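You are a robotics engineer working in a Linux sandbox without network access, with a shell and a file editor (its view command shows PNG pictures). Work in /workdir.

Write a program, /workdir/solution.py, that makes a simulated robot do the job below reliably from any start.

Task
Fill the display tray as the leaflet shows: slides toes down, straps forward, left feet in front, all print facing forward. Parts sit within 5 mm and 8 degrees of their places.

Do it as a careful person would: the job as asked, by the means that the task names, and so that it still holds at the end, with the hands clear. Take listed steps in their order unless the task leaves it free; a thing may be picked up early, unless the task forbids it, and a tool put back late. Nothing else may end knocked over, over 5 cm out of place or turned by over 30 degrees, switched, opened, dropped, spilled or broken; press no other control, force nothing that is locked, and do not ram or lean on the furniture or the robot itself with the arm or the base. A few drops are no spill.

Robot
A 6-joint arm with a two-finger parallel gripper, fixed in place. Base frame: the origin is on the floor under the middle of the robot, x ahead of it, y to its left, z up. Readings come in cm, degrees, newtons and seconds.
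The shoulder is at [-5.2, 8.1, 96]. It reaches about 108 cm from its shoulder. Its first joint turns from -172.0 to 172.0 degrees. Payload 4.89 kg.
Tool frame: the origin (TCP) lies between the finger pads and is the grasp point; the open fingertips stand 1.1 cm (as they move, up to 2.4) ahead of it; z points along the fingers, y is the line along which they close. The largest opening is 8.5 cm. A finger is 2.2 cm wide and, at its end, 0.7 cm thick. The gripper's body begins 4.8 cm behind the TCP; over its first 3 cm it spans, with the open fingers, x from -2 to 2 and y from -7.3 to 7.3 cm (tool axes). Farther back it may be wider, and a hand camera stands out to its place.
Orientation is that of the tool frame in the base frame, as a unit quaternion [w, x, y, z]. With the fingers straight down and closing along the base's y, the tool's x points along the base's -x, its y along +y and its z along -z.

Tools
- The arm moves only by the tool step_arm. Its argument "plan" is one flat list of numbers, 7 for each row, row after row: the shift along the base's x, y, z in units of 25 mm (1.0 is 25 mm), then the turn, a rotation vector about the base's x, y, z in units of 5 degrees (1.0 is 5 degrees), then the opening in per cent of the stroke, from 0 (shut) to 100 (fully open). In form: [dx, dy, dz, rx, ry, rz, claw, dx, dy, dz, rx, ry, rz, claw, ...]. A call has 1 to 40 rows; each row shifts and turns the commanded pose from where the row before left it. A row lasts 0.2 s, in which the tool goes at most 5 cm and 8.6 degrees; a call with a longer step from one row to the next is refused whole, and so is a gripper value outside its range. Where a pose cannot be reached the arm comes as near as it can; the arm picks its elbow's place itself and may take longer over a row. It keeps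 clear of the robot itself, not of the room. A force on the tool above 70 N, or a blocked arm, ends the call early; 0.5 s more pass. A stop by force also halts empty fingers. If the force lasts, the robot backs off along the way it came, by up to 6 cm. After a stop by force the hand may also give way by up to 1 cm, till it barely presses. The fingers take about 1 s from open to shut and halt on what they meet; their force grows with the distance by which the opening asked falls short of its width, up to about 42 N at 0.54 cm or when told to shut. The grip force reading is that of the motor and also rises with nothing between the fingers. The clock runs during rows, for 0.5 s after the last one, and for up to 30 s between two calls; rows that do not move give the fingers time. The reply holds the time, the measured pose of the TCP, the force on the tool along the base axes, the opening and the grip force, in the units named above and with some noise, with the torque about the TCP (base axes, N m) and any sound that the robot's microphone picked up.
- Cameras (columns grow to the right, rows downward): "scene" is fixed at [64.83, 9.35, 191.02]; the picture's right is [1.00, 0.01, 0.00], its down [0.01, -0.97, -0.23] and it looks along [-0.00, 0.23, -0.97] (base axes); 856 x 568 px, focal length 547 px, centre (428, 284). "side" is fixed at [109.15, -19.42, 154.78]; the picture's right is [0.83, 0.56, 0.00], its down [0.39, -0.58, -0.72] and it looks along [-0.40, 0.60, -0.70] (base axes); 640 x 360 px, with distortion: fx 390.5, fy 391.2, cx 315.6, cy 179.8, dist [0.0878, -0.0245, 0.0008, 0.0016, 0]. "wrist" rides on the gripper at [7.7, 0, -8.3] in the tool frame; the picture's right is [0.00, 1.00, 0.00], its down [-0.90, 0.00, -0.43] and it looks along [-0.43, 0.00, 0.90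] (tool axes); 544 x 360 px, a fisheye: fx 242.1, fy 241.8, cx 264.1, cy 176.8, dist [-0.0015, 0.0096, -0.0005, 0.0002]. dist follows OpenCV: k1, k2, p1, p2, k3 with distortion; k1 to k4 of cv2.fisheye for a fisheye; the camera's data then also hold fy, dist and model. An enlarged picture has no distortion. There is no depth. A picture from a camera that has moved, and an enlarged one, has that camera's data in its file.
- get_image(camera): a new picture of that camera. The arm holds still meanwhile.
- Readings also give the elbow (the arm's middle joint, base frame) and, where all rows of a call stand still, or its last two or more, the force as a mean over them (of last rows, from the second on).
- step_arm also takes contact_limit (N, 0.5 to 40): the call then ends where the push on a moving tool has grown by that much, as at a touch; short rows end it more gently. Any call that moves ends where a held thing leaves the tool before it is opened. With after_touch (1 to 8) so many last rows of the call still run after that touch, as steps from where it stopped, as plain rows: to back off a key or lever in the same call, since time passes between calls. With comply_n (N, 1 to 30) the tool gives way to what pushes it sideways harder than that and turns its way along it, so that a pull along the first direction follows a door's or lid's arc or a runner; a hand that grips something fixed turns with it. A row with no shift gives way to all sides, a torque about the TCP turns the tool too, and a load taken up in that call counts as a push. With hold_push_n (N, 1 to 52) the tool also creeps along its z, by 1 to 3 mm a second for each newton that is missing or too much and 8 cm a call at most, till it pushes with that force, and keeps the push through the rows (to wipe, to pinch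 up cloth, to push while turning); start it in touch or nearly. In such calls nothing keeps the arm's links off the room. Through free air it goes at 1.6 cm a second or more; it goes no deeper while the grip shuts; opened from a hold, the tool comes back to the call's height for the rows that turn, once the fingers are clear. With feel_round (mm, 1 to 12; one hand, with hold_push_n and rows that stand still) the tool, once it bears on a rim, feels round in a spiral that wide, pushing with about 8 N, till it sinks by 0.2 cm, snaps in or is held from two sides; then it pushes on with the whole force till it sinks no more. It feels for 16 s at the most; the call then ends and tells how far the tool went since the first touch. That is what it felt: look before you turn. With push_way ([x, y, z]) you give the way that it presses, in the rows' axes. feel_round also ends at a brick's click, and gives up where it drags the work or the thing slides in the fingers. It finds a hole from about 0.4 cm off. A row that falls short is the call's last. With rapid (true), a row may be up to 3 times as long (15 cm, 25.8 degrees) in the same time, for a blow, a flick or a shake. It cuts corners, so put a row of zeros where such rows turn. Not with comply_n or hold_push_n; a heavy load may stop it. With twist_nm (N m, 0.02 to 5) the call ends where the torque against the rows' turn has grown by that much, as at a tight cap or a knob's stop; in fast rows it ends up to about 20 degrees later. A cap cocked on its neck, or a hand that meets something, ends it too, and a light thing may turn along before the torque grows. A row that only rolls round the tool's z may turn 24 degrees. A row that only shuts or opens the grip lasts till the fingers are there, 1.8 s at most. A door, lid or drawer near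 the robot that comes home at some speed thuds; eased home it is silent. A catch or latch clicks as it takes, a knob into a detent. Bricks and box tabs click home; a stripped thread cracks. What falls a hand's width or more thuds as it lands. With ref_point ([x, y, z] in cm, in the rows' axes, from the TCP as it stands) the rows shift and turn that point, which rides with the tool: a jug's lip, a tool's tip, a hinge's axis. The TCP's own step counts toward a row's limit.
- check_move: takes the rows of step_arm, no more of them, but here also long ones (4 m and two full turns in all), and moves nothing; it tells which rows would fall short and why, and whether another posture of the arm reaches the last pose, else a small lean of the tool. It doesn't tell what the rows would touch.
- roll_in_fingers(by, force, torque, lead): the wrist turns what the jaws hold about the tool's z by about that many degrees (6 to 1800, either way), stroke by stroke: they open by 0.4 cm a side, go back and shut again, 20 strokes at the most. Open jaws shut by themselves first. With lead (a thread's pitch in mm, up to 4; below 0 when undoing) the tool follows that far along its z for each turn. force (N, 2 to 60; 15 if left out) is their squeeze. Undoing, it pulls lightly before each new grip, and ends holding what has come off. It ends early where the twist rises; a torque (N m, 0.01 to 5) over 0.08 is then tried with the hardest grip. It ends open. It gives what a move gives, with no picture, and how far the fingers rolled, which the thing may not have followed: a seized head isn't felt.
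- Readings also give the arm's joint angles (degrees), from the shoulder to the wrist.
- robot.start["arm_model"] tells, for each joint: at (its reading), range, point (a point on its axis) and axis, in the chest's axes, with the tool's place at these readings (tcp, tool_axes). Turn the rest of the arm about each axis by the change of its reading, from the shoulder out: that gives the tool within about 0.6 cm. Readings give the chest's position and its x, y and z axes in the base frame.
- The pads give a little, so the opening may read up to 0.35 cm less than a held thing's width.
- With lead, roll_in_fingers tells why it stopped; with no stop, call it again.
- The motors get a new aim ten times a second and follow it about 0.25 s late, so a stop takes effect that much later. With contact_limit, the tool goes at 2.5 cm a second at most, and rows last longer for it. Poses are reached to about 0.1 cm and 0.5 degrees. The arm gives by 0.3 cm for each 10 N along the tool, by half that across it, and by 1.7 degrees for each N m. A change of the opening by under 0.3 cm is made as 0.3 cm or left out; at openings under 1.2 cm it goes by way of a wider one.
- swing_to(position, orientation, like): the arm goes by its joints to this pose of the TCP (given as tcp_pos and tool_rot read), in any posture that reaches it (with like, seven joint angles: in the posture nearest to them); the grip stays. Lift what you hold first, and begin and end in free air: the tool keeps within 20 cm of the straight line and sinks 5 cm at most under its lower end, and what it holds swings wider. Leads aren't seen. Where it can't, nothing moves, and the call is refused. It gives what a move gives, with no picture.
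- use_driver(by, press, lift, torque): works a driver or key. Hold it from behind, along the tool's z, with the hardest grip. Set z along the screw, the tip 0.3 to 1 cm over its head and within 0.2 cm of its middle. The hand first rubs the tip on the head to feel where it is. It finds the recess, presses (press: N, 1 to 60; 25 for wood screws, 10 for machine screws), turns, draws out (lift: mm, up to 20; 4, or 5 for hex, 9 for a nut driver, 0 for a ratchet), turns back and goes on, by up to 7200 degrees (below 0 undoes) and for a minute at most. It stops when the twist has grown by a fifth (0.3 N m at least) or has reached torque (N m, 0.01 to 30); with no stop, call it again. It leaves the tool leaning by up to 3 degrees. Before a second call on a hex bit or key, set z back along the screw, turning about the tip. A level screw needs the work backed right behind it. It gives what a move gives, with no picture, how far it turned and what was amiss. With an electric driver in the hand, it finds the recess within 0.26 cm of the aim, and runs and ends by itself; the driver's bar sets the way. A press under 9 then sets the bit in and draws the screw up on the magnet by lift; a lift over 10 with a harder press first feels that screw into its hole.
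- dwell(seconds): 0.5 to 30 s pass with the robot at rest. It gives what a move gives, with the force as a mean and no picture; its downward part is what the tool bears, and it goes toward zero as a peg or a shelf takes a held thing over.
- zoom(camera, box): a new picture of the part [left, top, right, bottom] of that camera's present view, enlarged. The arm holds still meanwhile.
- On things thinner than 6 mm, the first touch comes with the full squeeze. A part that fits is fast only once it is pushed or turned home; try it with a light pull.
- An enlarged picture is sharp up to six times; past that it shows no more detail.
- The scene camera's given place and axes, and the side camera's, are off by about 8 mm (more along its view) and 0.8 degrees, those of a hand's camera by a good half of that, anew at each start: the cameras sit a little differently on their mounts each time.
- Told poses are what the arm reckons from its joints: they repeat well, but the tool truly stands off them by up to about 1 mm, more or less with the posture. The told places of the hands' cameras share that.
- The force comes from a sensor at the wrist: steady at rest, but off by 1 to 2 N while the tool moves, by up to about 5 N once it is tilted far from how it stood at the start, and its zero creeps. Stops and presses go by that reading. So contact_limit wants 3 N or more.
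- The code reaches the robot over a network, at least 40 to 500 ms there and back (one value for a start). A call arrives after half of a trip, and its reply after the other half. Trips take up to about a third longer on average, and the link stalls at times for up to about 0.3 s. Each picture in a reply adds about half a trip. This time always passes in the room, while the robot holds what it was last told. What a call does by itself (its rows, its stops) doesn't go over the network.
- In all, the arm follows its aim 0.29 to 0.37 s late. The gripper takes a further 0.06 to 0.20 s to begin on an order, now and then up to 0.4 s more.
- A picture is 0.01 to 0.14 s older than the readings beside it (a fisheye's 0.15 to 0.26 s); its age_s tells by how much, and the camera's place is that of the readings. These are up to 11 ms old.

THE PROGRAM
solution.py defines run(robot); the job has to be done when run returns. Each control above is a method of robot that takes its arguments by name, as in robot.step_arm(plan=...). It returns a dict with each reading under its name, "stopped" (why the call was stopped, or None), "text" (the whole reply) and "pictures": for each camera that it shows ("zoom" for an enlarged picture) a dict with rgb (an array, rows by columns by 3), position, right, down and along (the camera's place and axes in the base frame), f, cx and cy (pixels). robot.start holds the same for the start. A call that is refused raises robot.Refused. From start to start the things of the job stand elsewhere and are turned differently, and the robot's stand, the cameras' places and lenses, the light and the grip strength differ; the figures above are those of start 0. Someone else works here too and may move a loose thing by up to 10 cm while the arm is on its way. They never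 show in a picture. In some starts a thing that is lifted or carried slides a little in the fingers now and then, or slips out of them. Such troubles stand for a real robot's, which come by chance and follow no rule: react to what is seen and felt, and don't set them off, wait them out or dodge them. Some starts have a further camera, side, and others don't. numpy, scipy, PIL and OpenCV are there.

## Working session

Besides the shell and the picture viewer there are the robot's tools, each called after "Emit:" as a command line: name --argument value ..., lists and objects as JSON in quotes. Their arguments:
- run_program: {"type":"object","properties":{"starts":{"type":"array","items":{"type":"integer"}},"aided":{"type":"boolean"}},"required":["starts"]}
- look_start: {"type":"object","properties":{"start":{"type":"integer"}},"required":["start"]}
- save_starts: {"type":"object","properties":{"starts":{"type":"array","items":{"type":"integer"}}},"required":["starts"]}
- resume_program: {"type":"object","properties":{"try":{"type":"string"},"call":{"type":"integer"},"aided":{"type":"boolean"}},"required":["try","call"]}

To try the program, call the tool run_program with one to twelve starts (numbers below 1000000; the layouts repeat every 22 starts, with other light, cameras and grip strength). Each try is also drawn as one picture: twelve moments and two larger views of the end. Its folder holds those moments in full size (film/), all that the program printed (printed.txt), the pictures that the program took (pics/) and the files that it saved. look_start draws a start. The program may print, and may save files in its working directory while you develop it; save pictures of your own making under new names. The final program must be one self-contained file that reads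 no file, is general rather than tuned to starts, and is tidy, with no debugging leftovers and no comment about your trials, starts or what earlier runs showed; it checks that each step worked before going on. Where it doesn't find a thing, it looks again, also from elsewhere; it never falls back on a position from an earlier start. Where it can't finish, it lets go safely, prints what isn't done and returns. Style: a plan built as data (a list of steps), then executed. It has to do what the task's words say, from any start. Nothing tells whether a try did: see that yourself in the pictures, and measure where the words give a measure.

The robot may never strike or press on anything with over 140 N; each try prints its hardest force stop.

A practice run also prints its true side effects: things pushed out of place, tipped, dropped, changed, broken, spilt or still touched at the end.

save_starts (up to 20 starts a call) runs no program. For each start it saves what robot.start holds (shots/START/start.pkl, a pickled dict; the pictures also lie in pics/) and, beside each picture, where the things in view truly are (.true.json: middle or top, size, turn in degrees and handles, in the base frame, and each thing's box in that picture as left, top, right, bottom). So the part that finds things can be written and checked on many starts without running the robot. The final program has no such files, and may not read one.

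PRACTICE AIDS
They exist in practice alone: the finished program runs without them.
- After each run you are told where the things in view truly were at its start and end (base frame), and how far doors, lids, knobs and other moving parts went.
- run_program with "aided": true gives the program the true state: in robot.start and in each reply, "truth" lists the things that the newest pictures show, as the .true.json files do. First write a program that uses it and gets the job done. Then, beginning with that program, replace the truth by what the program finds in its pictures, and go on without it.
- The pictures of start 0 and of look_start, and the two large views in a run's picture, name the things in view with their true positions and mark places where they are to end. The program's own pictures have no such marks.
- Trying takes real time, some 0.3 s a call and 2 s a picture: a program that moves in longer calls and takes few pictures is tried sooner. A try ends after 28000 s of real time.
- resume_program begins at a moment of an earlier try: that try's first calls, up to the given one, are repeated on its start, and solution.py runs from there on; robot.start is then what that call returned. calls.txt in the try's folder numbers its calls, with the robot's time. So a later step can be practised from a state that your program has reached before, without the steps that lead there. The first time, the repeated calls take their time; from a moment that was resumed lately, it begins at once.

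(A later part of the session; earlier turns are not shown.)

```bash
cd /workdir && cat src/b_vision.py
```

```text
# --------------------------------------------------------------------------------------- vision

# Limits of sqrt(red) - sqrt(green) and of sqrt(blue) - sqrt(green), with the wood as white balance.
COLOURS = {
    "blue": [(-9, -0.4, 0.6, 9)], "pink": [(1.3, 4.0, -0.6, 1.05)], "green": [(-9, -0.2, -9, -1.1)],
    "orange": [(2.15, 4.4, -9, -1.8), (0.6, 4.4, -9, -2.85)], "purple": [(0.25, 2.1, 1.05, 9)],
    "red": [(3.7, 12, -2.3, 1.0)], "wood": [(0.65, 2.35, -2.9, -0.95)], "grey": [(-0.45, 0.95, -1.2, 0.45)],
}
WOOD_TINT = np.array([0.27, 0.0, -0.40])         # log of red, green and blue over green


@dataclass
class Camera:
    """What is learnt about a camera: the error of its mount, and its white balance."""
    error: np.ndarray = field(default_factory=lambda: np.zeros(6))
    gain: np.ndarray = field(default_factory=lambda: np.ones(3, np.float32))

    def balance(self, views):
        pixels = np.log(np.vstack([view.rgb[::3, ::3].reshape(-1, 3) for view in views]) + 4)
        tint = pixels - pixels[:, [1]]
        wood = tint[np.all(abs(tint - WOOD_TINT) < (0.2, 1, 0.22), axis=1)]
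        if len(wood) > 500:
            self.gain = np.exp(WOOD_TINT - np.median(wood, axis=0)).astype(np.float32)


class View:
    """An undistorted picture with its camera's pose. A picture from the hand also has the tool's."""

    def __init__(self, picture, camera, tool=None, gap=None):
        self.rgb = cv2.GaussianBlur(picture["rgb"].astype(np.float32), (0, 0), 0.7)
        self.focal, self.centre = picture["f"], np.array([picture["cx"], picture["cy"]]) - 0.5
        axes = Rotation.from_matrix(np.array([picture[k] for k in ("right", "down", "along")]).T).as_matrix()
        self.told = frame(picture["position"] if tool is None else apply(tool, CAMERA), axes)
        self.camera, self.tool, self._channels = camera, tool, {}
        self.free = np.ones(self.rgb.shape[:2], np.uint8)
        if tool is not None:
            self._mask_hand(gap)

    @property
    def pose(self):
        return self.told @ nudge(self.camera.error)

    def pixels(self, local):
        """Where points, given in the camera's frame, lie in the picture."""
        return self.focal * local[..., :2] / np.maximum(local[..., 2:], 0.5) + self.centre

    def _mask_hand(self, gap):
        tip, pad = fingertip(gap), gap / 2
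        finger = [corners((-1.1, pad, tip - 3.8), (1.1, pad + 0.9, tip)),
                  np.vstack([corners((-1.4, pad + 0.2, tip - 3.2), (1.4, pad + 1.7, tip - 3.2)),
                             corners((-2, min(pad, 1), -6), (2, 6.6, -6))])]
        for part in finger + [part * (1, -1, 1) for part in finger] + [corners((-3, -4.5, -8), (3, 4.5, -4.4))]:
            shape = self.pixels(apply(inv(self.pose) @ self.tool, part))
            cv2.fillConvexPoly(self.free, cv2.convexHull(np.round(shape).astype(np.int32)), 0)

    def channel(self, name):
        """A picture of one quality: how well a colour is met, brightness, thin bright lines or all hues."""
        if name not in self._channels:
            root = np.sqrt(self.rgb * self.camera.gain)
            red, green, blue = np.moveaxis(root, 2, 0)
            if name in COLOURS:
                a, b = red - green, blue - green
                inside = [np.min([a - a0, a1 - a, b - b0, b1 - b], axis=0) for a0, a1, b0, b1 in COLOURS[name]]
                image = np.clip(0.5 + np.max(inside, axis=0) / 0.7, 0, 1)
            elif name == "bright":
                image = root.mean(2) / 1.5
            elif name == "rim":
                image = np.maximum(blue - 0.7 * red, 1.5) / 1.2
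            elif name == "line":
                size = 2 * int(0.5 * self.focal / (at(self.pose)[2] - TABLE - 8)) + 3
                hill = cv2.morphologyEx(self.channel("bright"), cv2.MORPH_TOPHAT, np.ones((size, size)))
                image = np.tanh(2.5 * hill) * self.channel("wood")
            elif name == "plain":
                lines = self.line_distances.min(0)
                image = self.channel("wood") * np.clip(lines / 6, 0, 1)
            else:
                image = np.dstack([root.mean(2) / 1.5, (red - green) / 1.5, (blue - green) / 1.5])
            self._channels[name] = np.ascontiguousarray(image, np.float32)
        return self._channels[name]

    @cached_property
    def line_distances(self):
        """For each of eight directions, the pixels' distance from the nearest straight edge that runs that way."""
        bright, _, blue = np.moveaxis(self.channel("hues"), 2, 0)
        finder = cv2.createLineSegmentDetector(cv2.LSD_REFINE_NONE, 0.7, 0.6, 1.1)
        found = [finder.detect(np.clip(image, 0, 255).astype(np.uint8))[0] for image in (24 * bright, 150 + 50 * blue)]
        sheets = np.ones((8, *bright.shape), np.uint8)
        for start, end in (line.reshape(2, 2) for lines in found if lines is not None for line in lines):
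            if norm(end - start) > 12:
                for k in (-0.5, 0.5):
                    cv2.line(sheets[round(bearing(end - start) / 22.5 + k) % 8], *np.int32(np.round([start, end])), 0)
        return np.array([cv2.distanceTransform(sheet, cv2.DIST_L2, 3) for sheet in sheets])

    def flattened(self, image, plane, half, step):
        """The image laid onto a plane, as a square map round the plane's origin, with rows along y."""
        local = inv(self.pose) @ plane @ shift(-half * step, -half * step)
        lens = np.array([[self.focal, 0, self.centre[0]], [0, self.focal, self.centre[1]], [0, 0, 1]])
        mapping = lens @ np.c_[local[:3, :2] * step, at(local)]
        size = 2 * half + 1
        flat = cv2.warpPerspective(image, mapping, (size, size), flags=cv2.INTER_LINEAR | cv2.WARP_INVERSE_MAP)
        return flat * (np.add.outer(np.arange(size) * mapping[2, 1], np.arange(size) * mapping[2, 0]) > -mapping[2, 2])


def plan_view(views, name, plane, half, step):
    """The mean of the views' channel on a plane, and how many of them show each spot."""
    total = sum(view.flattened(view.channel(name) * view.free, plane, half, step) for view in views)
    count = sum(view.flattened(view.free.astype(np.float32), plane, half, step) for view in views)
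    return total / np.maximum(count, 1), count


def scan(views, pattern, centre, radius, yaws, step, count=1):
    """The best (score, pose) on the table for a pattern of level patches.

    A patch is (channel, height, x0, x1, y0, y1, weight), and adds its weighted mean to the score.
    """
    inner = int(radius / step)
    half = inner + int(max(np.hypot(max(map(abs, p[2:4])), max(map(abs, p[4:6]))) for p in pattern) / step) + 2
    maps = {key: plan_view(views, key[0], shift(centre[0], centre[1], TABLE + key[1]), half, step)[0]
            for key in {patch[:2] for patch in pattern}}
    found = []
    for yaw in yaws:
        spin = cv2.getRotationMatrix2D((half, half), float(yaw), 1)
        sums = {key: cv2.integral(cv2.warpAffine(image, spin, image.shape), sdepth=cv2.CV_32F)
                for key, image in maps.items()}
        score = np.zeros((2 * inner + 1,) * 2, np.float32)
        for patch in pattern:
            x0, x1, y0, y1 = (half - inner + round(v / step) + k for v, k in zip(patch[2:6], (0, 1, 0, 1)))
            a, b, c, d = (sums[patch[:2]][y:y + len(score), x:x + len(score)] for y in (y0, y1) for x in (x0, x1))
            score += (d - b - c + a) * (patch[6] / ((x1 - x0) * (y1 - y0)))
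        for _ in range(count):
            _, best, _, spot = cv2.minMaxLoc(score)
            offset = (np.array(spot) - inner) * step
            found.append((best, shift(centre[0], centre[1], TABLE) @ turn(Z, yaw) @ shift(*offset)))
            cv2.circle(score, spot, int(3 / step), -9, -1)
    kept = []
    for best, pose in sorted(found, key=lambda item: -item[0]):
        if all(norm(at(pose) - at(other)) > 3 for _, other in kept):
            kept.append((best, pose))
    return kept[:count]


def edge(start, end, out, step=0.4):
    """Marks along a straight edge: rows of a point, the edge's way and the way out of the thing."""
    start, end = np.array(start, float), np.array(end, float)
    count = max(2, round(norm(end - start) / step))
    points = start + (np.arange(count)[:, None] + 0.5) / count * (end - start)
    return np.c_[points, np.tile(np.r_[unit(end - start), out], (count, 1))]


def strip(start, end, across, width=0.3, step=0.4):
    """Marks along both sides of a narrow face."""
    return np.vstack([edge(start + side * across * width / 2, end + side * across * width / 2, side * across, step)
                      for side in (-1, 1)])


def outline(parts, eye, step=0.3):
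    """Marks along the outline of a union of convex parts, as seen from eye."""
    ahead = unit(np.vstack(parts).mean(0) - eye)
    first = unit(np.cross(ahead, np.eye(3)[np.argmin(abs(ahead))]))
    axes = np.c_[first, np.cross(ahead, first), ahead]

    def flat(points):
        local = (points - eye) @ axes
        return local[:, :2] / np.maximum(local[:, 2:], 0.5)

    rings = [part[cv2.convexHull(flat(part).astype(np.float32), returnPoints=False)[:, 0]] for part in parts]
    marks = []
    for ring in rings:
        sides = np.roll(ring, -1, 0) - ring
        ends = np.cumsum(norm(np.cross(sides, unit(ring - eye)), axis=1))
        starts, along = np.r_[0, ends[:-1]], np.arange(step / 2, ends[-1], step)
        k = np.searchsorted(ends, along)
        points = ring[k] + sides[k] * ((along - starts[k]) / (ends[k] - starts[k]))[:, None]
        out = unit(np.cross(sides[k], points - eye))
        probes, clear = flat(points + 0.05 * out), np.ones(len(k), bool)
        for other in rings:
            shape = flat(other)
            way, offset = np.roll(shape, -1, 0) - shape, probes[:, None] - shape
            clear &= np.any(way[:, 0] * offset[..., 1] - way[:, 1] * offset[..., 0] < 0, axis=1)
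        marks.append(np.c_[points, unit(sides[k]), out][clear])
    return np.vstack(marks)


def free_share(eye, points, boxes):
    """How far along the way from eye to each point the first box is met; 1 where none is."""
    share = np.ones(len(points))
    for pose, low, high in boxes:
        start, end = apply(inv(pose), eye), apply(inv(pose), points)
        times = (np.array([low, high])[:, None] - start) / (end - start + 1e-9)
        enter, leave = np.maximum(times.min(0).max(1), 0), times.max(0).min(1)
        share = np.where(enter < leave, np.minimum(share, enter), share)
    return share


def unhidden(cues, boxes):
    """The cues without the marks that lie behind boxes, which are given in the same frame."""
    return lambda eye: [(name, marks[free_share(eye, marks[:, :3], boxes) == 1]) for name, marks in cues(eye)]


def find_edges(view, name, local, marks, reach):
    """Look across each mark for a drop of the channel (for "hues": any change) within reach.

    Returns, for the marks in sight, their points, the edges' pixels, the normals, the pixels per cm
    and whether an edge was found.
    """
    points = apply(local, marks[:, :3])
    spot = view.pixels(points)
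    way = unit(view.pixels(points + 0.02 * marks[:, 3:6] @ local[:3, :3].T) - spot)
    normal = way[:, ::-1] * (-1, 1)
    outer = view.pixels(points + 0.02 * marks[:, 6:9] @ local[:3, :3].T) - spot
    normal *= np.where(np.sum(outer * normal, axis=1, keepdims=True) < 0, -1, 1)
    shown = (points[:, 2] > 3) & (map_coordinates(view.free, spot[:, ::-1].T, order=0) > 0)
    points, spot, way, normal = points[shown], spot[shown], way[shown], normal[shown]
    scale = view.focal / points[:, 2]
    if not len(points):
        return marks[shown, :3], spot, normal, scale, scale > 0
    ticks = np.arange(-12, 13)
    pitch = np.maximum(reach * scale, 2.5) / 9
    lines = (spot[:, None] + (pitch[:, None] * ticks)[..., None] * normal[:, None]).astype(np.float32)
    profile = sum(cv2.remap(view.channel(name), lines + np.float32(k * way[:, None]), None, cv2.INTER_LINEAR,
                            borderMode=cv2.BORDER_REPLICATE) for k in (-2, -1, 0, 1, 2)) / 5
    drop = profile[:, :-4] - profile[:, 4:]
    drop = norm(drop, axis=2) if drop.ndim == 3 else drop
    peak = (drop[:, 1:-1] >= drop[:, :-2]) & (drop[:, 1:-1] > drop[:, 2:])
    k = np.argmax(np.sqrt(np.maximum(drop[:, 1:-1], 0)) * peak * np.exp(-0.5 * (ticks[3:-3] / 8) ** 2), axis=1)
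    before, top, after = (drop[np.arange(len(k)), k + j] for j in range(3))
    offset = ticks[3:-3][k] + np.clip(0.5 * (before - after) / np.minimum(before - 2 * top + after, -1e-6), -1, 1)
    found = peak[np.arange(len(k)), k] & (top > 0.1)
    return marks[shown, :3], spot + (offset * pitch)[:, None] * normal, normal, scale, found


def adjust(views, cues, placing, spread, reaches):
    """Vary numbers, from 0 and within their spread, till a model's edges lie on those in the views.

    placing(numbers, view) gives the model's pose in the camera's frame, and cues(eye) its pairs of
    channel and marks. Returns the numbers, and the share of the marks that then lie on an edge.
    """
    spread = np.array(spread, float)
    numbers, loose = np.zeros(len(spread)), np.flatnonzero(spread)
    for reach in reaches:
        groups = []
        for view in views:
            local = placing(numbers, view)
            rows = [find_edges(view, name, local, marks, reach) for name, marks in cues(at(inv(local)))]
            groups.append([np.concatenate(column) for column in zip(*rows)])
        scale, found = (np.concatenate([group[k] for group in groups]) for k in (3, 4))

        def misses(values):
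            return np.concatenate([np.sum((view.pixels(apply(placing(values, view), points)) - edges) * normal, axis=1)
                                   for view, (points, edges, normal, _, _) in zip(views, groups)])

        miss = misses(numbers)
        slope = np.array([(misses(numbers + 1e-3 * np.eye(len(spread))[k]) - miss) / 1e-3 for k in loose]).T
        width, change = np.maximum(0.45 * reach * scale, 1.0), np.zeros(len(loose))
        for _ in range(4):
            weight = found / (1 + ((miss + slope @ change) / width) ** 2) ** 2 / (2 * width) ** 2
            stiffness = slope.T @ (slope * weight[:, None]) + np.diag(spread[loose] ** -2)
            change = -np.linalg.solve(stiffness, slope.T @ (weight * miss) + numbers[loose] / spread[loose] ** 2)
        numbers[loose] += change
    close = found & (abs(miss + slope @ change) < np.maximum(0.08 * scale, 1.0))
    return numbers, close.sum() / max(len(close), 30)


def fit(views, cues, pose, spread, reaches=(0.8, 0.5, 0.3, 0.2, 0.12, 0.12), held=False):
    """Refine the pose of a thing, in the room or (held) in the tool's frame. Also gives the share that fits."""
    start = {view: inv(view.pose) @ (view.tool @ pose if held else pose) for view in views}
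    numbers, share = adjust(views, cues, lambda values, view: start[view] @ nudge(values), spread, reaches)
    return pose @ nudge(numbers), share


def share_of(result):
    return result[1]


@dataclass
class Appearance:
    """What a thing looks like, however it lies.

    A patch is a channel and the points that have it. A coloured thing has patches on it and, as others,
    patches beside it. A card has patches on its front, others on its back, and marks along its edges.
    """
    patches: list
    others: list
    marks: np.ndarray = None


class Hunt:
    """Finds a thing that may lie in any pose, by scoring random poses and varying the best ones further."""

    # poses kept, rounds, cm and degrees of change, pixels by which edges may be off
    STAGES = ((2500, 10, 2.0, 16, 11), (800, 25, 1.2, 10, 7), (250, 50, 0.7, 6, 4), (80, 80, 0.35, 3, 2.5))

    def __init__(self, appearance, views, boxes, decoys):
        """Nothing is sought behind the boxes, nor in line with the decoys, which are boxes too."""
        self.appearance, self.views, self.depths = appearance, views, []
        self.body = np.vstack([points for _, points in appearance.patches])
        self.random = np.random.default_rng(0)
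        for view in views:
            rows, columns = view.free.shape
            rays = (grid(range(1, rows, 3), range(1, columns, 3))[:, ::-1] - view.centre) / view.focal
            eye, far = at(view.pose), apply(view.pose, 100 * np.c_[rays, np.ones(len(rays))])
            depth = 100 * free_share(eye, far, boxes) * (free_share(eye, far, decoys) == 1)
            depth = cv2.resize(depth.reshape((rows + 1) // 3, -1), (columns, rows), interpolation=cv2.INTER_NEAREST)
            self.depths.append(np.pad((depth * view.free)[1:-1, 1:-1], 1))

    def evidence(self, view, depth, poses, slack):
        """How much one view speaks for each pose. Hidden points add nothing."""
        local, thing = (inv(view.pose) @ poses).astype(np.float32), self.appearance

        def project(points):
            points = points.astype(np.float32) @ local[:, :3, :3].transpose(0, 2, 1) + local[:, None, :3, 3]
            spot = view.pixels(points)
            column, row = np.moveaxis(np.clip(spot + 0.5, 0, np.array(depth.shape[::-1]) - 1).astype(int), 2, 0)
            return spot, (row, column), points[..., 2] < depth[row, column] + 0.7

        def area(patches, usual):
            return np.hstack([(view.channel(name)[index] - usual) * shown
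                              for name, points in patches for _, index, shown in [project(points)]]).mean(1)

        if thing.marks is None:
            return area(thing.patches, 0.4) - 0.6 * area(thing.others, 0)
        facing = np.sum(local[:, :3, 1] * unit(local[:, :3, 3]), axis=1)
        face = np.where(facing > 0, area(thing.patches, 0.9), area(thing.others, 0.9))
        spot, (row, column), shown = project(thing.marks[:, :3])
        way = project(thing.marks[:, :3] + thing.marks[:, 3:6])[0] - spot
        sheet = np.round(bearing(np.moveaxis(way, 2, 0)) / 22.5).astype(int) % 8
        near = 1 / (1 + (view.line_distances[sheet, row, column] / slack) ** 2)
        edges = np.mean((near - 0.3) * shown * np.minimum(norm(way, axis=2) / 5, 1), axis=1)
        return edges + face * np.minimum(2 * abs(facing), 0.8)

    def score(self, poses, slack=2.5):
        return np.mean([self.evidence(*pair, poses, slack) for pair in zip(self.views, self.depths)], axis=0)

    def varied(self, poses, reach, angle):
        """Each pose shifted and turned about its middle at random, and kept over the table."""
        change = self.random.normal(size=(len(poses), 6)) * self.random.uniform(0.1, 1, (len(poses), 6))
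        poses, middle = poses.copy(), self.body.mean(0)
        places = poses[:, :3, :3] @ middle + poses[:, :3, 3] + reach * change[:, :3]
        poses[:, :3, :3] = poses[:, :3, :3] @ Rotation.from_rotvec(angle * change[:, 3:], degrees=True).as_matrix()
        poses[:, :3, 3] = places - poses[:, :3, :3] @ middle
        poses[:, 2, 3] = np.maximum(poses[:, 2, 3], TABLE - (poses[:, 2, :3] @ self.body.T).min(1))
        return poses

    def best(self, seeds, count):
        """The best poses that differ from each other, starting near the seeds and far round them."""
        seeds = np.array(seeds)[np.arange(15000) % len(seeds)]
        poses = np.vstack([self.varied(seeds, *spread) for spread in ((2, 15), (6, 60), (10, 150), (16, 150))])
        scores = np.hstack([self.score(batch, 12) for batch in np.split(poses, 20)])
        for keep, rounds, reach, angle, slack in self.STAGES:
            poses = poses[np.argsort(-scores)[:keep]]
            scores = self.score(poses, slack)
            for _ in range(rounds):
                trials = self.varied(poses, reach, angle)
                gains = self.score(trials, slack) - scores
                poses[gains > 0], scores = trials[gains > 0], scores + np.maximum(gains, 0)
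        found = []
        for pose in poses[np.argsort(-scores)]:
            if all(abs(apply(pose, self.body) - apply(other, self.body)).max() > 2 for other in found):
                found.append(pose)
        return found[:count]
```

```bash
cd /workdir && cat src/c_things.py src/d_cell.py
```

```text
# --------------------------------------------------------------------------------------- things

TABLE = 74.0
ON_TABLE = (3, 3, 0, 0, 0, 15)                   # spread of a pose that only slides and turns

# The tray's origin lies on the table under its middle, with x to the right and y to the rear.
TRAY_X, TRAY_Y, WALL, RIM, BACK_RIM, FLOOR = 13.75, 6.1, 0.3, 10.1, 11.3, 0.4
TRAY_PARTS = [corners((-TRAY_X, -TRAY_Y, 0), (TRAY_X, TRAY_Y, RIM)),
              corners((WALL - TRAY_X, TRAY_Y - WALL, 0), (TRAY_X - WALL, TRAY_Y, BACK_RIM))]
TRAY_WALLS = [((-TRAY_X, -TRAY_Y, 0), (TRAY_X, TRAY_Y, FLOOR))]
TRAY_WALLS += [((-TRAY_X, y, 0), (TRAY_X, y + WALL, z))
               for y, z in ((-TRAY_Y, RIM), (5.1, RIM), (TRAY_Y - WALL, BACK_RIM))]
TRAY_WALLS += [((x, -TRAY_Y, 0), (x + WALL, TRAY_Y, RIM)) for x in (-TRAY_X, TRAY_X - WALL)]
TRAY_RIM = np.vstack(
    [strip(np.array([-13, y, z]), np.array([13, y, z]), Y) for y, z in ((-5.95, RIM), (5.25, RIM), (5.95, BACK_RIM))]
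    + [strip(np.array([x, -5.6, RIM]), np.array([x, 4.9, RIM]), X, step=0.25) for x in (-13.6, 13.6)])
TRAY_PATTERN = [("blue", z, -13.5, 13.5, -5.9, 5.9, 0.3) for z in (1, RIM)]
TRAY_PATTERN += [("blue", z, -13.5, 13.5, -6.1, -5.8, 0.15) for z in (1, RIM - 0.5)]
TRAY_PATTERN += [("blue", RIM, *side, 0.1) for side in ((-13.7, -13.4, -6, 6), (13.4, 13.7, -6, 6))]
TRAY_PATTERN += [("blue", BACK_RIM - 0.3, -13.5, 13.5, 5.7, 6.0, 0.1)]
TRAY_PATTERN += [("blue", z, *side, -0.1) for z in (1, RIM) for side in
                 ((-15.5, -14.2, -6, 6), (14.2, 15.5, -6, 6), (-13, 13, -8, -6.6), (-13, 13, 7.2, 8.5))]


def tray_outline(eye):
    return [("blue", outline(TRAY_PARTS, eye, 0.5))]


def tray_rim(eye):
    return [("rim", TRAY_RIM)]


# A slide's origin lies under its middle, with y toward the toe. Rows of a right sole: y, left and right side.
SOLE = np.array([(-7.43, -0.4, 0.4), (-7.2, -1.1, 1.05), (-6.9, -1.55, 1.5), (-6.5, -1.85, 1.8), (-6, -2.05, 2.0),
                 (-5, -2.2, 2.17), (-3, -2.2, 2.2), (-1.3, -2.33, 2.33), (0, -2.55, 2.5), (2, -2.9, 2.78),
                 (3.5, -2.97, 2.8), (5, -2.9, 2.6), (6, -2.62, 2.22), (6.5, -2.35, 1.9), (7, -1.85, 1.4),
                 (7.28, -1.35, 0.9), (7.45, -0.65, 0.25)])


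def slide_parts(foot):
    """The heel, the forefoot and the strap as convex parts."""
    rim = np.vstack([SOLE[:, [2, 0]], SOLE[::-1, [1, 0]]])
    inward = unit(np.roll(rim, -1, 0) - np.roll(rim, 1, 0))[:, ::-1] * (-1, 1)
    spring = 0.055 * np.maximum(rim[:, 1] - 4.3, 0) ** 2
    rings = np.array([np.c_[rim + inset * inward, z + spring] for z, inset in
                      ((0.05, 0.6), (0.45, 0.22), (0.9, 0.02), (1.35, 0), (1.7, 0.13), (1.95, 0.4))])
    arc = np.radians(np.arange(0, 181, 15))
    rise = np.sin(arc) ** 0.8
    strap = np.vstack([np.c_[x + half * np.cos(arc), y + lean * rise, 1.6 + (top - 1.6) * rise]
                       for x, half, y, lean, top in ((0, 2.38, -1.3, 0.45, 4.72), (-0.08, 2.78, 4.1, -0.35, 3.55))])
    parts = [rings[:, rim[:, 1] <= -3].reshape(-1, 3), rings[:, abs(rim[:, 1] + 2) < 1.1].reshape(-1, 3),
             rings[:, rim[:, 1] > -2].reshape(-1, 3), strap]
    return [part * (1 if foot == "right" else -1, 1, 1) for part in parts]


SLIDE_PARTS = {foot: slide_parts(foot) for foot in ("left", "right")}


def slide_pattern(colour):
    inside = [(-1.8, 1.8, -7, -1.5, 0.45), (-2.4, 2.4, -1.5, 6.5, 0.55)]
    outside = [(-3.6, -2.8, -7, -2), (2.8, 3.6, -7, -2), (-4.4, -3.6, 0, 7), (3.6, 4.4, 0, 7), (-2, 2, -9, -8),
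               (-2, 2, 8, 9)]
    return [(colour, 1.7, *patch) for patch in inside] + [(colour, 1.7, *patch, -0.12) for patch in outside]


def slide_cues(colour, foot):
    return lambda eye: [(colour, outline(SLIDE_PARTS[foot], eye))]


def slide_appearance(colour, foot):
    rim = np.vstack([SOLE[[0, 3, 5, 7, 9, 11, 13, 16]][:, [side, 0]] for side in (1, 2)])
    rim = np.c_[rim, np.zeros(len(rim))] * (1 if foot == "right" else -1, 1, 1)
    inside = [0.95 * rim + 0.5 * Z, 0.95 * rim + 1.6 * Z, SLIDE_PARTS[foot][3][2::2] - 0.15 * Z]
    beside = [rim * (1.4, 1.15, 1) + Z, grid([0], [-6, -3, 6.5], [-2, 5]), grid([-3, 3], [1], [-1.5, 5.5])]
    return Appearance([(colour, np.vstack(inside))], [(colour, np.vstack(beside))])


def read_foot(view, pose):
    """How well the print on a slide's heel matches each of the two words."""
    def sharpened(image):
        return image - cv2.GaussianBlur(image, (0, 0), 4)

    heel = sharpened(view.flattened(view.channel("bright"), pose @ shift(0, -5.8, 1.4), 50, 0.04)[::-1])
    match = {}
    for foot, size in (("left", (56, 16)), ("right", (57, 13))):
        word = np.zeros((120, 500), np.uint8)
        cv2.putText(word, foot.upper(), (20, 100), cv2.FONT_HERSHEY_SIMPLEX, 3, 255, 11)
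        x, y, w, h = cv2.boundingRect(word)
        word = cv2.resize(word[y:y + h, x:x + w].astype(np.float32), size, interpolation=cv2.INTER_AREA)
        word = -cv2.GaussianBlur(np.pad(word, ((1, 1), (0, 0))), (0, 0), 0.8)[:, 7:-7]
        match[foot] = cv2.matchTemplate(heel[32:70, 18:83], sharpened(word), cv2.TM_CCOEFF_NORMED).max()
    return match


# Cards, clips and the star stand upright: the origin is the middle of the top edge, x runs along it
# and the print faces -y.
LONG, SHORT, HEADER = 13.4, 5.4, 13.3            # half lengths
DIVIDER_HEIGHT, HEADER_HEIGHT, HOLDER_HEIGHT, STAND = 9.5, 16.55, 2.4, 0.5
CARD_WEIGHT = 0.0012                             # N for each square cm
COLUMN, RACK_PITCH, DIVIDER_Y = 6.8, 3.5, -0.35
LONG_SLOTS, SHORT_SLOTS = [(x, -0.6, -4.7) for x in (-COLUMN, 0, COLUMN)], [(0, -4.8, -8.9)]


def card_ring(half, height, cut):
    """The corners of a card, in order. Those at the top are cut off."""
    side = np.array([(half - cut, 0, 0), (half, 0, -cut), (half, 0, -height)])
    return np.vstack([side, side[::-1] * (-1, 1, 1)])


def card_appearance(ring, slots, front=None):
    """Slots are rows of x and the heights of their two ends."""
    half, _, bottom = ring[2]
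    marks = [edge(a, b, Y, 2.2 + half / 12) for a, b in zip(ring, np.roll(ring, -1, 0)) if norm(b - a) > 1]
    marks += [edge((x, 0, a), (x, 0, b), Y, 1.5) for x, a, b in slots]
    plain = [("plain", grid(half * np.array([-0.88, -0.63, -0.25, 0.25, 0.63, 0.88]), [0],
                            bottom * np.array([0.12, 0.37, 0.63, 0.88])))]
    return Appearance(front or plain, plain, np.vstack(marks))


def card_cues(ring, slots, printed):
    """All the edges of a card that lies in the open."""
    body = np.vstack([ring - 0.15 * Y, ring + 0.15 * Y])
    marks = [strip(np.array([x, 0, a]), np.array([x, 0, b]), X, 0.34, 0.25) for x, a, b in slots]

    def cues(eye):
        return [("hues", np.vstack([outline([body], eye, 0.4), *marks]))] + (header_print(eye) if printed else [])
    return cues


def card_ends(half, eye, top, bottom):
    """Marks along the upright edges of a card, between two heights."""
    marks = outline([corners((-half, -0.15, bottom), (half, 0.15, top))], eye, 0.15)
    return marks[(marks[:, 2] > bottom + 0.01) & (abs(marks[:, 0]) > half - 0.01)]


def divider_cues(half, depth=7.0):
    top = strip(-X * (half - 0.2), X * (half - 0.2), Y)

    def cues(eye):
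        marks = [card_ends(half, eye, 0, -depth)]
        if half == LONG and abs(eye[1]) > 6:
            marks += [strip(np.array([x, 0, -1.0]), np.array([x, 0, -3.5]), X, 0.34, 0.3) for x in (-COLUMN, 0, COLUMN)]
        return [("bright", top), ("hues", np.vstack(marks))]
    return cues


def divider_pattern(half, rows=(0,)):
    height, share = STAND + DIVIDER_HEIGHT, 1 / len(rows)
    patches = [(-half, half, -0.1, 0.1, 1), (-half, half, -0.7, -0.4, -0.5), (-half, half, 0.4, 0.7, -0.5),
               (-half - 2, -half - 0.4, -0.1, 0.1, -0.15), (half + 0.4, half + 2, -0.1, 0.1, -0.15)]
    return [("line", height, x0, x1, y + y0, y + y1, weight * share)
            for y in rows for x0, x1, y0, y1, weight in patches]


HEADER_PATTERN = [("red", 14.2, -6, 6, -0.3, 0.3, 1.2), ("blue", 5.5, -12.5, 12.5, -0.3, 0.3, 0.2),
                  ("blue", 7.2, -12.5, 12.5, -0.3, 0.3, 0.3)]
HEADER_PATTERN += [("grey", z, -12.5, 12.5, -0.2, 0.2, 0.2) for z in (9.9, 12.3, 16.3)]
HEADER_PATTERN += [(name, z, x - 0.5, x + 0.5, -0.3, 0.3, weight) for side in (-1, 1) for name, z, x, weight in
                   (("blue", 7.2, side * 12.4, 0.1), ("blue", 7.2, side * 14, -0.1), ("red", 14.2, side * 8.3, -0.3))]


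def wave(height, swing, crest, period):
    x = np.arange(-12.8, 13, 0.4)
    points = np.c_[x, np.full_like(x, -0.15), height + swing * np.cos(2 * np.pi * (x - crest) / period)]
    way = unit(np.gradient(points, axis=0))
    return np.c_[points, way, np.cross(way, Y)]


HEADER_FRONT = [("grey", grid([-11.5, -9, 9, 11.5], [0], [-1.4, -4, -6.8])),
                ("blue", grid([-12, -7, -2.3, 2.3, 7, 12], [0], [-11, -15.2]))]
HEADER_TOP = strip(-X * 11.8, X * 11.8, Y)
HEADER_WAVES = np.vstack([wave(-8.15, 0.4, 2.2, 8.87), wave(-9.7, 0.3, 5.0, 6.65)])
HEADER_LOGO = np.vstack([edge((-6.6, -0.15, -1.9), (-6.6, -0.15, -4), -X, 0.15),
                         edge((6.65, -0.15, -2.9), (6.65, -0.15, -4), X, 0.15)])


def header_print(eye):
    return [("hues", HEADER_WAVES), ("red", HEADER_LOGO)] if eye[1] < -3.5 else []


def header_cues(eye):
    sides = card_ends(HEADER, eye, -1.3, -10.5)
    return [("hues", np.vstack([HEADER_TOP, sides[sides[:, 2] < -1.4]]))] + header_print(eye)


# The origin of a clip, and of the star, is the top of the block that joins its legs.
CLIP_HALF, CLIP_BLOCK, CLIP_ON_RAIL, RAIL_PITCH, STAR_MIDDLE, STAR_RADIUS = 1.8, 0.4, 4.6, 5.5, 1.85, 2.25


def clip_body(half):
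    return np.array([(x, y, z) for x in (-half, half) for y, z in ((-0.35, 0), (0.35, 0), (0.35, -2.2), (-0.35, -3))])


STAR_PARTS = [clip_body(1.0)] + [
    np.array([(r * np.sin(np.radians(a)), y, STAR_MIDDLE + r * np.cos(np.radians(a))) for y in (-0.15, 0.15)
              for r, a in ((0, 0), (1.75, k - 18), (STAR_RADIUS, k), (1.75, k + 18))]) for k in range(0, 360, 36)]


def clip_parts(colour):
    return STAR_PARTS if colour == "red" else [clip_body(CLIP_HALF)]


def clip_cues(colour):
    return lambda eye: [(colour, outline(clip_parts(colour), eye, 0.12))]


def clip_appearance(colour):
    body, *rays = clip_parts(colour)
    inside, beside = ([body.mean(0) + share * (body - body.mean(0)) for share in shares] for shares in
                      ((0.9, 0.5), ((1.5, 1, 0.6), (1.5, 1, 1.5))))
    if rays:
        ring = np.array([ray[2] for ray in rays]) * (1, 0, 1) - STAR_MIDDLE * Z
        inside.append(0.8 * ring + STAR_MIDDLE * Z)
        beside = [beside[0], 1.3 * ring[ring[:, 2] > -1] + STAR_MIDDLE * Z]
    return Appearance([(colour, np.vstack(inside))], [(colour, np.vstack(beside))])


def clip_pattern(colour):
    half, top = 1.0 if colour == "red" else CLIP_HALF, CLIP_ON_RAIL
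    pattern = [(top - 0.3, 0.2 - half, half - 0.2, -0.2, 0.2, 0.5),
               (top - 2.4, 0.2 - half, half - 0.2, -0.4, -0.2, 0.5), (top - 4, -half, half, -0.9, -0.4, -0.3)]
    pattern += [(top - 1.5, x - 0.5, x + 0.5, -0.3, 0.1, -0.25) for x in (-half - 0.9, half + 0.9)]
    if colour == "red":
        pattern += [(top + 3.0, -1, 1, -0.1, 0.1, 0.3), (top + 0.8, -1.5, 1.5, -0.1, 0.1, 0.3)]
    pattern += [(top + (4.6 if colour == "red" else 0), -half, half, 0.9, 1.8, -0.3)]
    return [(colour, *patch) for patch in pattern]


# The edges of the gap that a seated clip makes in the blue of the wall.
CLIP_GAP = np.vstack([edge((-1.7, -0.35, -3), (1.7, -0.35, -3), Z, 0.12)]
                     + [edge((side * CLIP_HALF, -0.35, -0.7), (side * CLIP_HALF, -0.35, -2.9), -side * X, 0.12)
                        for side in (-1, 1)])

# The leaflet leans back from the middle of its lower edge.
LEAFLET_BOUNDS = [((-22.5, 0.55 * z - 0.5, 0), (22.5, 24, z + 4)) for z in range(0, 25, 4)]
LEAFLET_PATTERN = [("wood", 0, -21, 21, -2.5, -0.5, 1), ("grey", 0, -21, 21, 0.5, 2.5, 1),
                   ("grey", 0, -30, -22.5, 0.5, 2.5, -0.7), ("grey", 0, -21, -17, 0.5, 2.5, 0.4),
                   ("wood", 9, -20, 20, 4, 6, -1), ("blue", 9, -20, 20, 4, 12, 2)]

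# Steel plates for another job lie beyond the rack. The origin is the middle of their left edge.
PLATES_BOUNDS = ((-0.5, -24, 0), (30, 24, 2.8))
PLATES_PATTERN = [("grey", 2, 0.5, 3, -14, 14, 1), ("grey", 2, -3.5, -1, -14, 14, -1.3)]

# What the leaflet shows, in the tray's frame.
COLUMNS = {"pink": -1.5 * COLUMN, "green": -0.5 * COLUMN, "orange": 0.5 * COLUMN, "purple": 1.5 * COLUMN}
SHORT_SIDES = {"left": -1, "middle": 0, "right": 1}
SOLE_Y = {"right": 4.82, "left": -0.75}          # where the soles stand: right feet behind, left feet in front
SLOT_Y, SLOT_FLOOR, STAR_X = 5.6, 5.6, 10.1


# ------------------------------------------------------------------------------ moving and looking

TABLE_BOX = (shift(z=TABLE), np.array([-200, -200, -9]), np.array([200, 200, 0]))


def dip(tool, *gaps):
    """How far the arm has to rise for the hand, at these openings, to stay clear of the table."""
    balls = np.vstack([np.r_[hand_balls(gap), np.c_[fingertips(gap), np.zeros(8)]] for gap in gaps])
    return max(0, 0.15 - clearance(tool, balls, [TABLE_BOX]))


class Thing:
    """Boxes that the arm keeps off. A thing stands on the table, or rides on another or on the arm."""

    def __init__(self, cell, *bounds):
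        self.cell, self.bounds = cell, np.array(bounds, float)
        self.base = self.local = None
        cell.things.append(self)

    @property
    def pose(self):
        return self.local if self.base is None else self.base.pose @ self.local

    def locate(self, pose, base=None):
        self.base, self.local = base, pose if base is None else inv(base.pose) @ pose

    def boxes(self, seen_from=np.eye(4)):
        return [(inv(seen_from) @ self.pose, *box) for box in self.bounds]

    def points(self, step):
        return np.vstack([grid(*(span(a, b, step) for a, b in zip(*box))) for box in self.bounds])

    def height_at(self, pose):
        """How high over the table its lowest point is at this pose."""
        return apply(pose, self.points(99))[:, 2].min() - TABLE


class Cell:
    """The arm, its cameras and what is known to stand round it."""

    def __init__(self, robot):
        self.robot, self.arm = robot, Arm(robot)
        self.wrist, self.overhead = Camera(), Camera()
        self.things = []

    @property
    def held(self):
        return next((thing for thing in self.things if thing.base is self.arm), None)

    def obstacles(self, *but, seen_from=np.eye(4)):
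        but = (self.held, *but)
        return [box for thing in self.things if thing.local is not None and thing not in but
                for box in thing.boxes(seen_from)]

    def balls(self, gap):
        """Balls that cover the hand and what it holds."""
        if not self.held:
            return hand_balls(gap)
        points = apply(self.held.local, self.held.points(3.0))
        return np.vstack([hand_balls(self.arm.width), np.c_[points, np.full(len(points), 0.3)]])

    def room(self, tool, gap, *but):
        """How far the empty hand and the arm are, at this pose, from all but the given things."""
        return clearance(tool, hand_balls(gap), self.obstacles(*but)) if reachable(tool) else -99

    def travel(self, goal, gap=STROKE):
        """Go to a pose over whatever stands in between, carrying things low. An empty hand opens to gap on the way."""
        arm = self.arm
        arm.gap = arm.gap if self.held else gap
        floor = 0 if norm(at(goal) - at(arm.pose)) < 12 else 4.5 if self.held else 13.5
        balls = self.balls(max(gap, min(arm.width, STROKE)))
        boxes = self.obstacles() + [(shift(z=TABLE + floor), *TABLE_BOX[1:])]

        def raised(pose, lift):
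            return drawn_in(shift(z=lift) @ pose) if lift else pose

        def least_lift(pose):
            return next((lift for lift in span(0, 40, 1) if clearance(raised(pose, lift), balls, boxes) > 2.4), 20)

        stations = [arm.pose] + sweep_round(arm.pose, goal)
        lifts = maximum_filter1d([least_lift(pose) for pose in stations], 7)
        up, down = ([raised(stations[k], lift) for lift in span(0, lifts[k], 3.5)[:-1]] for k in (0, -1))
        self.go((up + [raised(*pair) for pair in zip(stations, lifts)] + down[::-1])[1:])

    def go(self, poses):
        if not self.arm.follow(poses):
            raise Trouble(f"the arm did not get through ({self.arm.stopped})")

    def rise(self, height, step=2.0):
        self.go([drawn_in(pose, 0.4) for pose in straight(self.arm.pose, shift(z=height) @ self.arm.pose, step)])

    def lower(self, *goals, limit=5.0, step=0.5):
        """Go down through the poses, or till the hand meets something. Returns the height that is left."""
        legs = zip((self.arm.pose, *goals), goals)
        self.arm.follow([pose for leg in legs for pose in straight(*leg, step)], touch=limit)
        return at(self.arm.pose)[2] - at(goals[-1])[2]

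    def snap(self, target, radius):
        """A picture from the hand of a point's surroundings."""
        local = apply(inv(self.arm.pose @ shift(*CAMERA) @ turn(Y, -CAMERA_TILT) @ turn(Z, 90)), target)
        lens = self.robot.start["pictures"]["wrist"]
        size = np.array(lens["rgb"].shape[1::-1])
        half = np.clip(lens["f"] * np.arctan(radius / norm(local)), 45, size[1] / 2 - 1)
        spot = (lens["cx"], lens["cy"]) + lens["f"] * np.arctan2(norm(local[:2]), local[2]) * unit(local[:2])
        spot = np.clip(spot, half, size - half)
        reply = self.robot.zoom(camera="wrist", box=[float(v) for v in (*(spot - half), *(spot + half))])
        return View(reply["pictures"]["zoom"], self.wrist, self.arm.pose, self.arm.width)

    def look(self, target, azimuth, pitch, distance, radius, roll=0.0):
        """Point the hand's camera at a target along an azimuth, pitch away from straight down."""
        place = target + distance * apply(turn(Z, azimuth) @ turn(Y, -pitch), Z)
        for _ in range(60):
            ahead, back = unit(target - place), -heading(azimuth + roll)
            back = unit(back - ahead * (back @ ahead))
            tool = frame(place, np.c_[back, np.cross(ahead, back), ahead]) @ turn(Y, 13) @ shift(*-CAMERA)
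            if solve_arm(tool)[1] < 1:
                place = place - outward(place)
            elif solve_arm(tool)[0][1] < JOINT_RANGE[1, 0]:
                place = place + 2 * outward(place)
            elif not reachable(tool):
                azimuth += 10 if solve_arm(tool)[0][5] > 0 else -10
                place = place + outward(place)
            elif clearance(tool, self.balls(STROKE), self.obstacles()) < 3:
                place = place + 1.5 * Z
            else:
                self.travel(tool)
                return self.snap(target, radius)
        raise Trouble("there is no place to look from")

    def look_down(self, target, distance, radius):
        return self.look(target, bearing(outward(target)), 8, distance, radius)

    def look_about(self, target, azimuths, pitch, distance, radius):
        """Views of a point from above and from several sides."""
        return [self.look(target, bearing(outward(target)) + azimuth, pitch if azimuth else 5, distance, radius)
                for azimuth in azimuths]

    def look_overhead(self):
        rows, columns = self.robot.start["pictures"]["scene"]["rgb"].shape[:2]
        return View(self.robot.zoom(camera="scene", box=[0, 0, columns, rows])["pictures"]["zoom"], self.overhead)
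```

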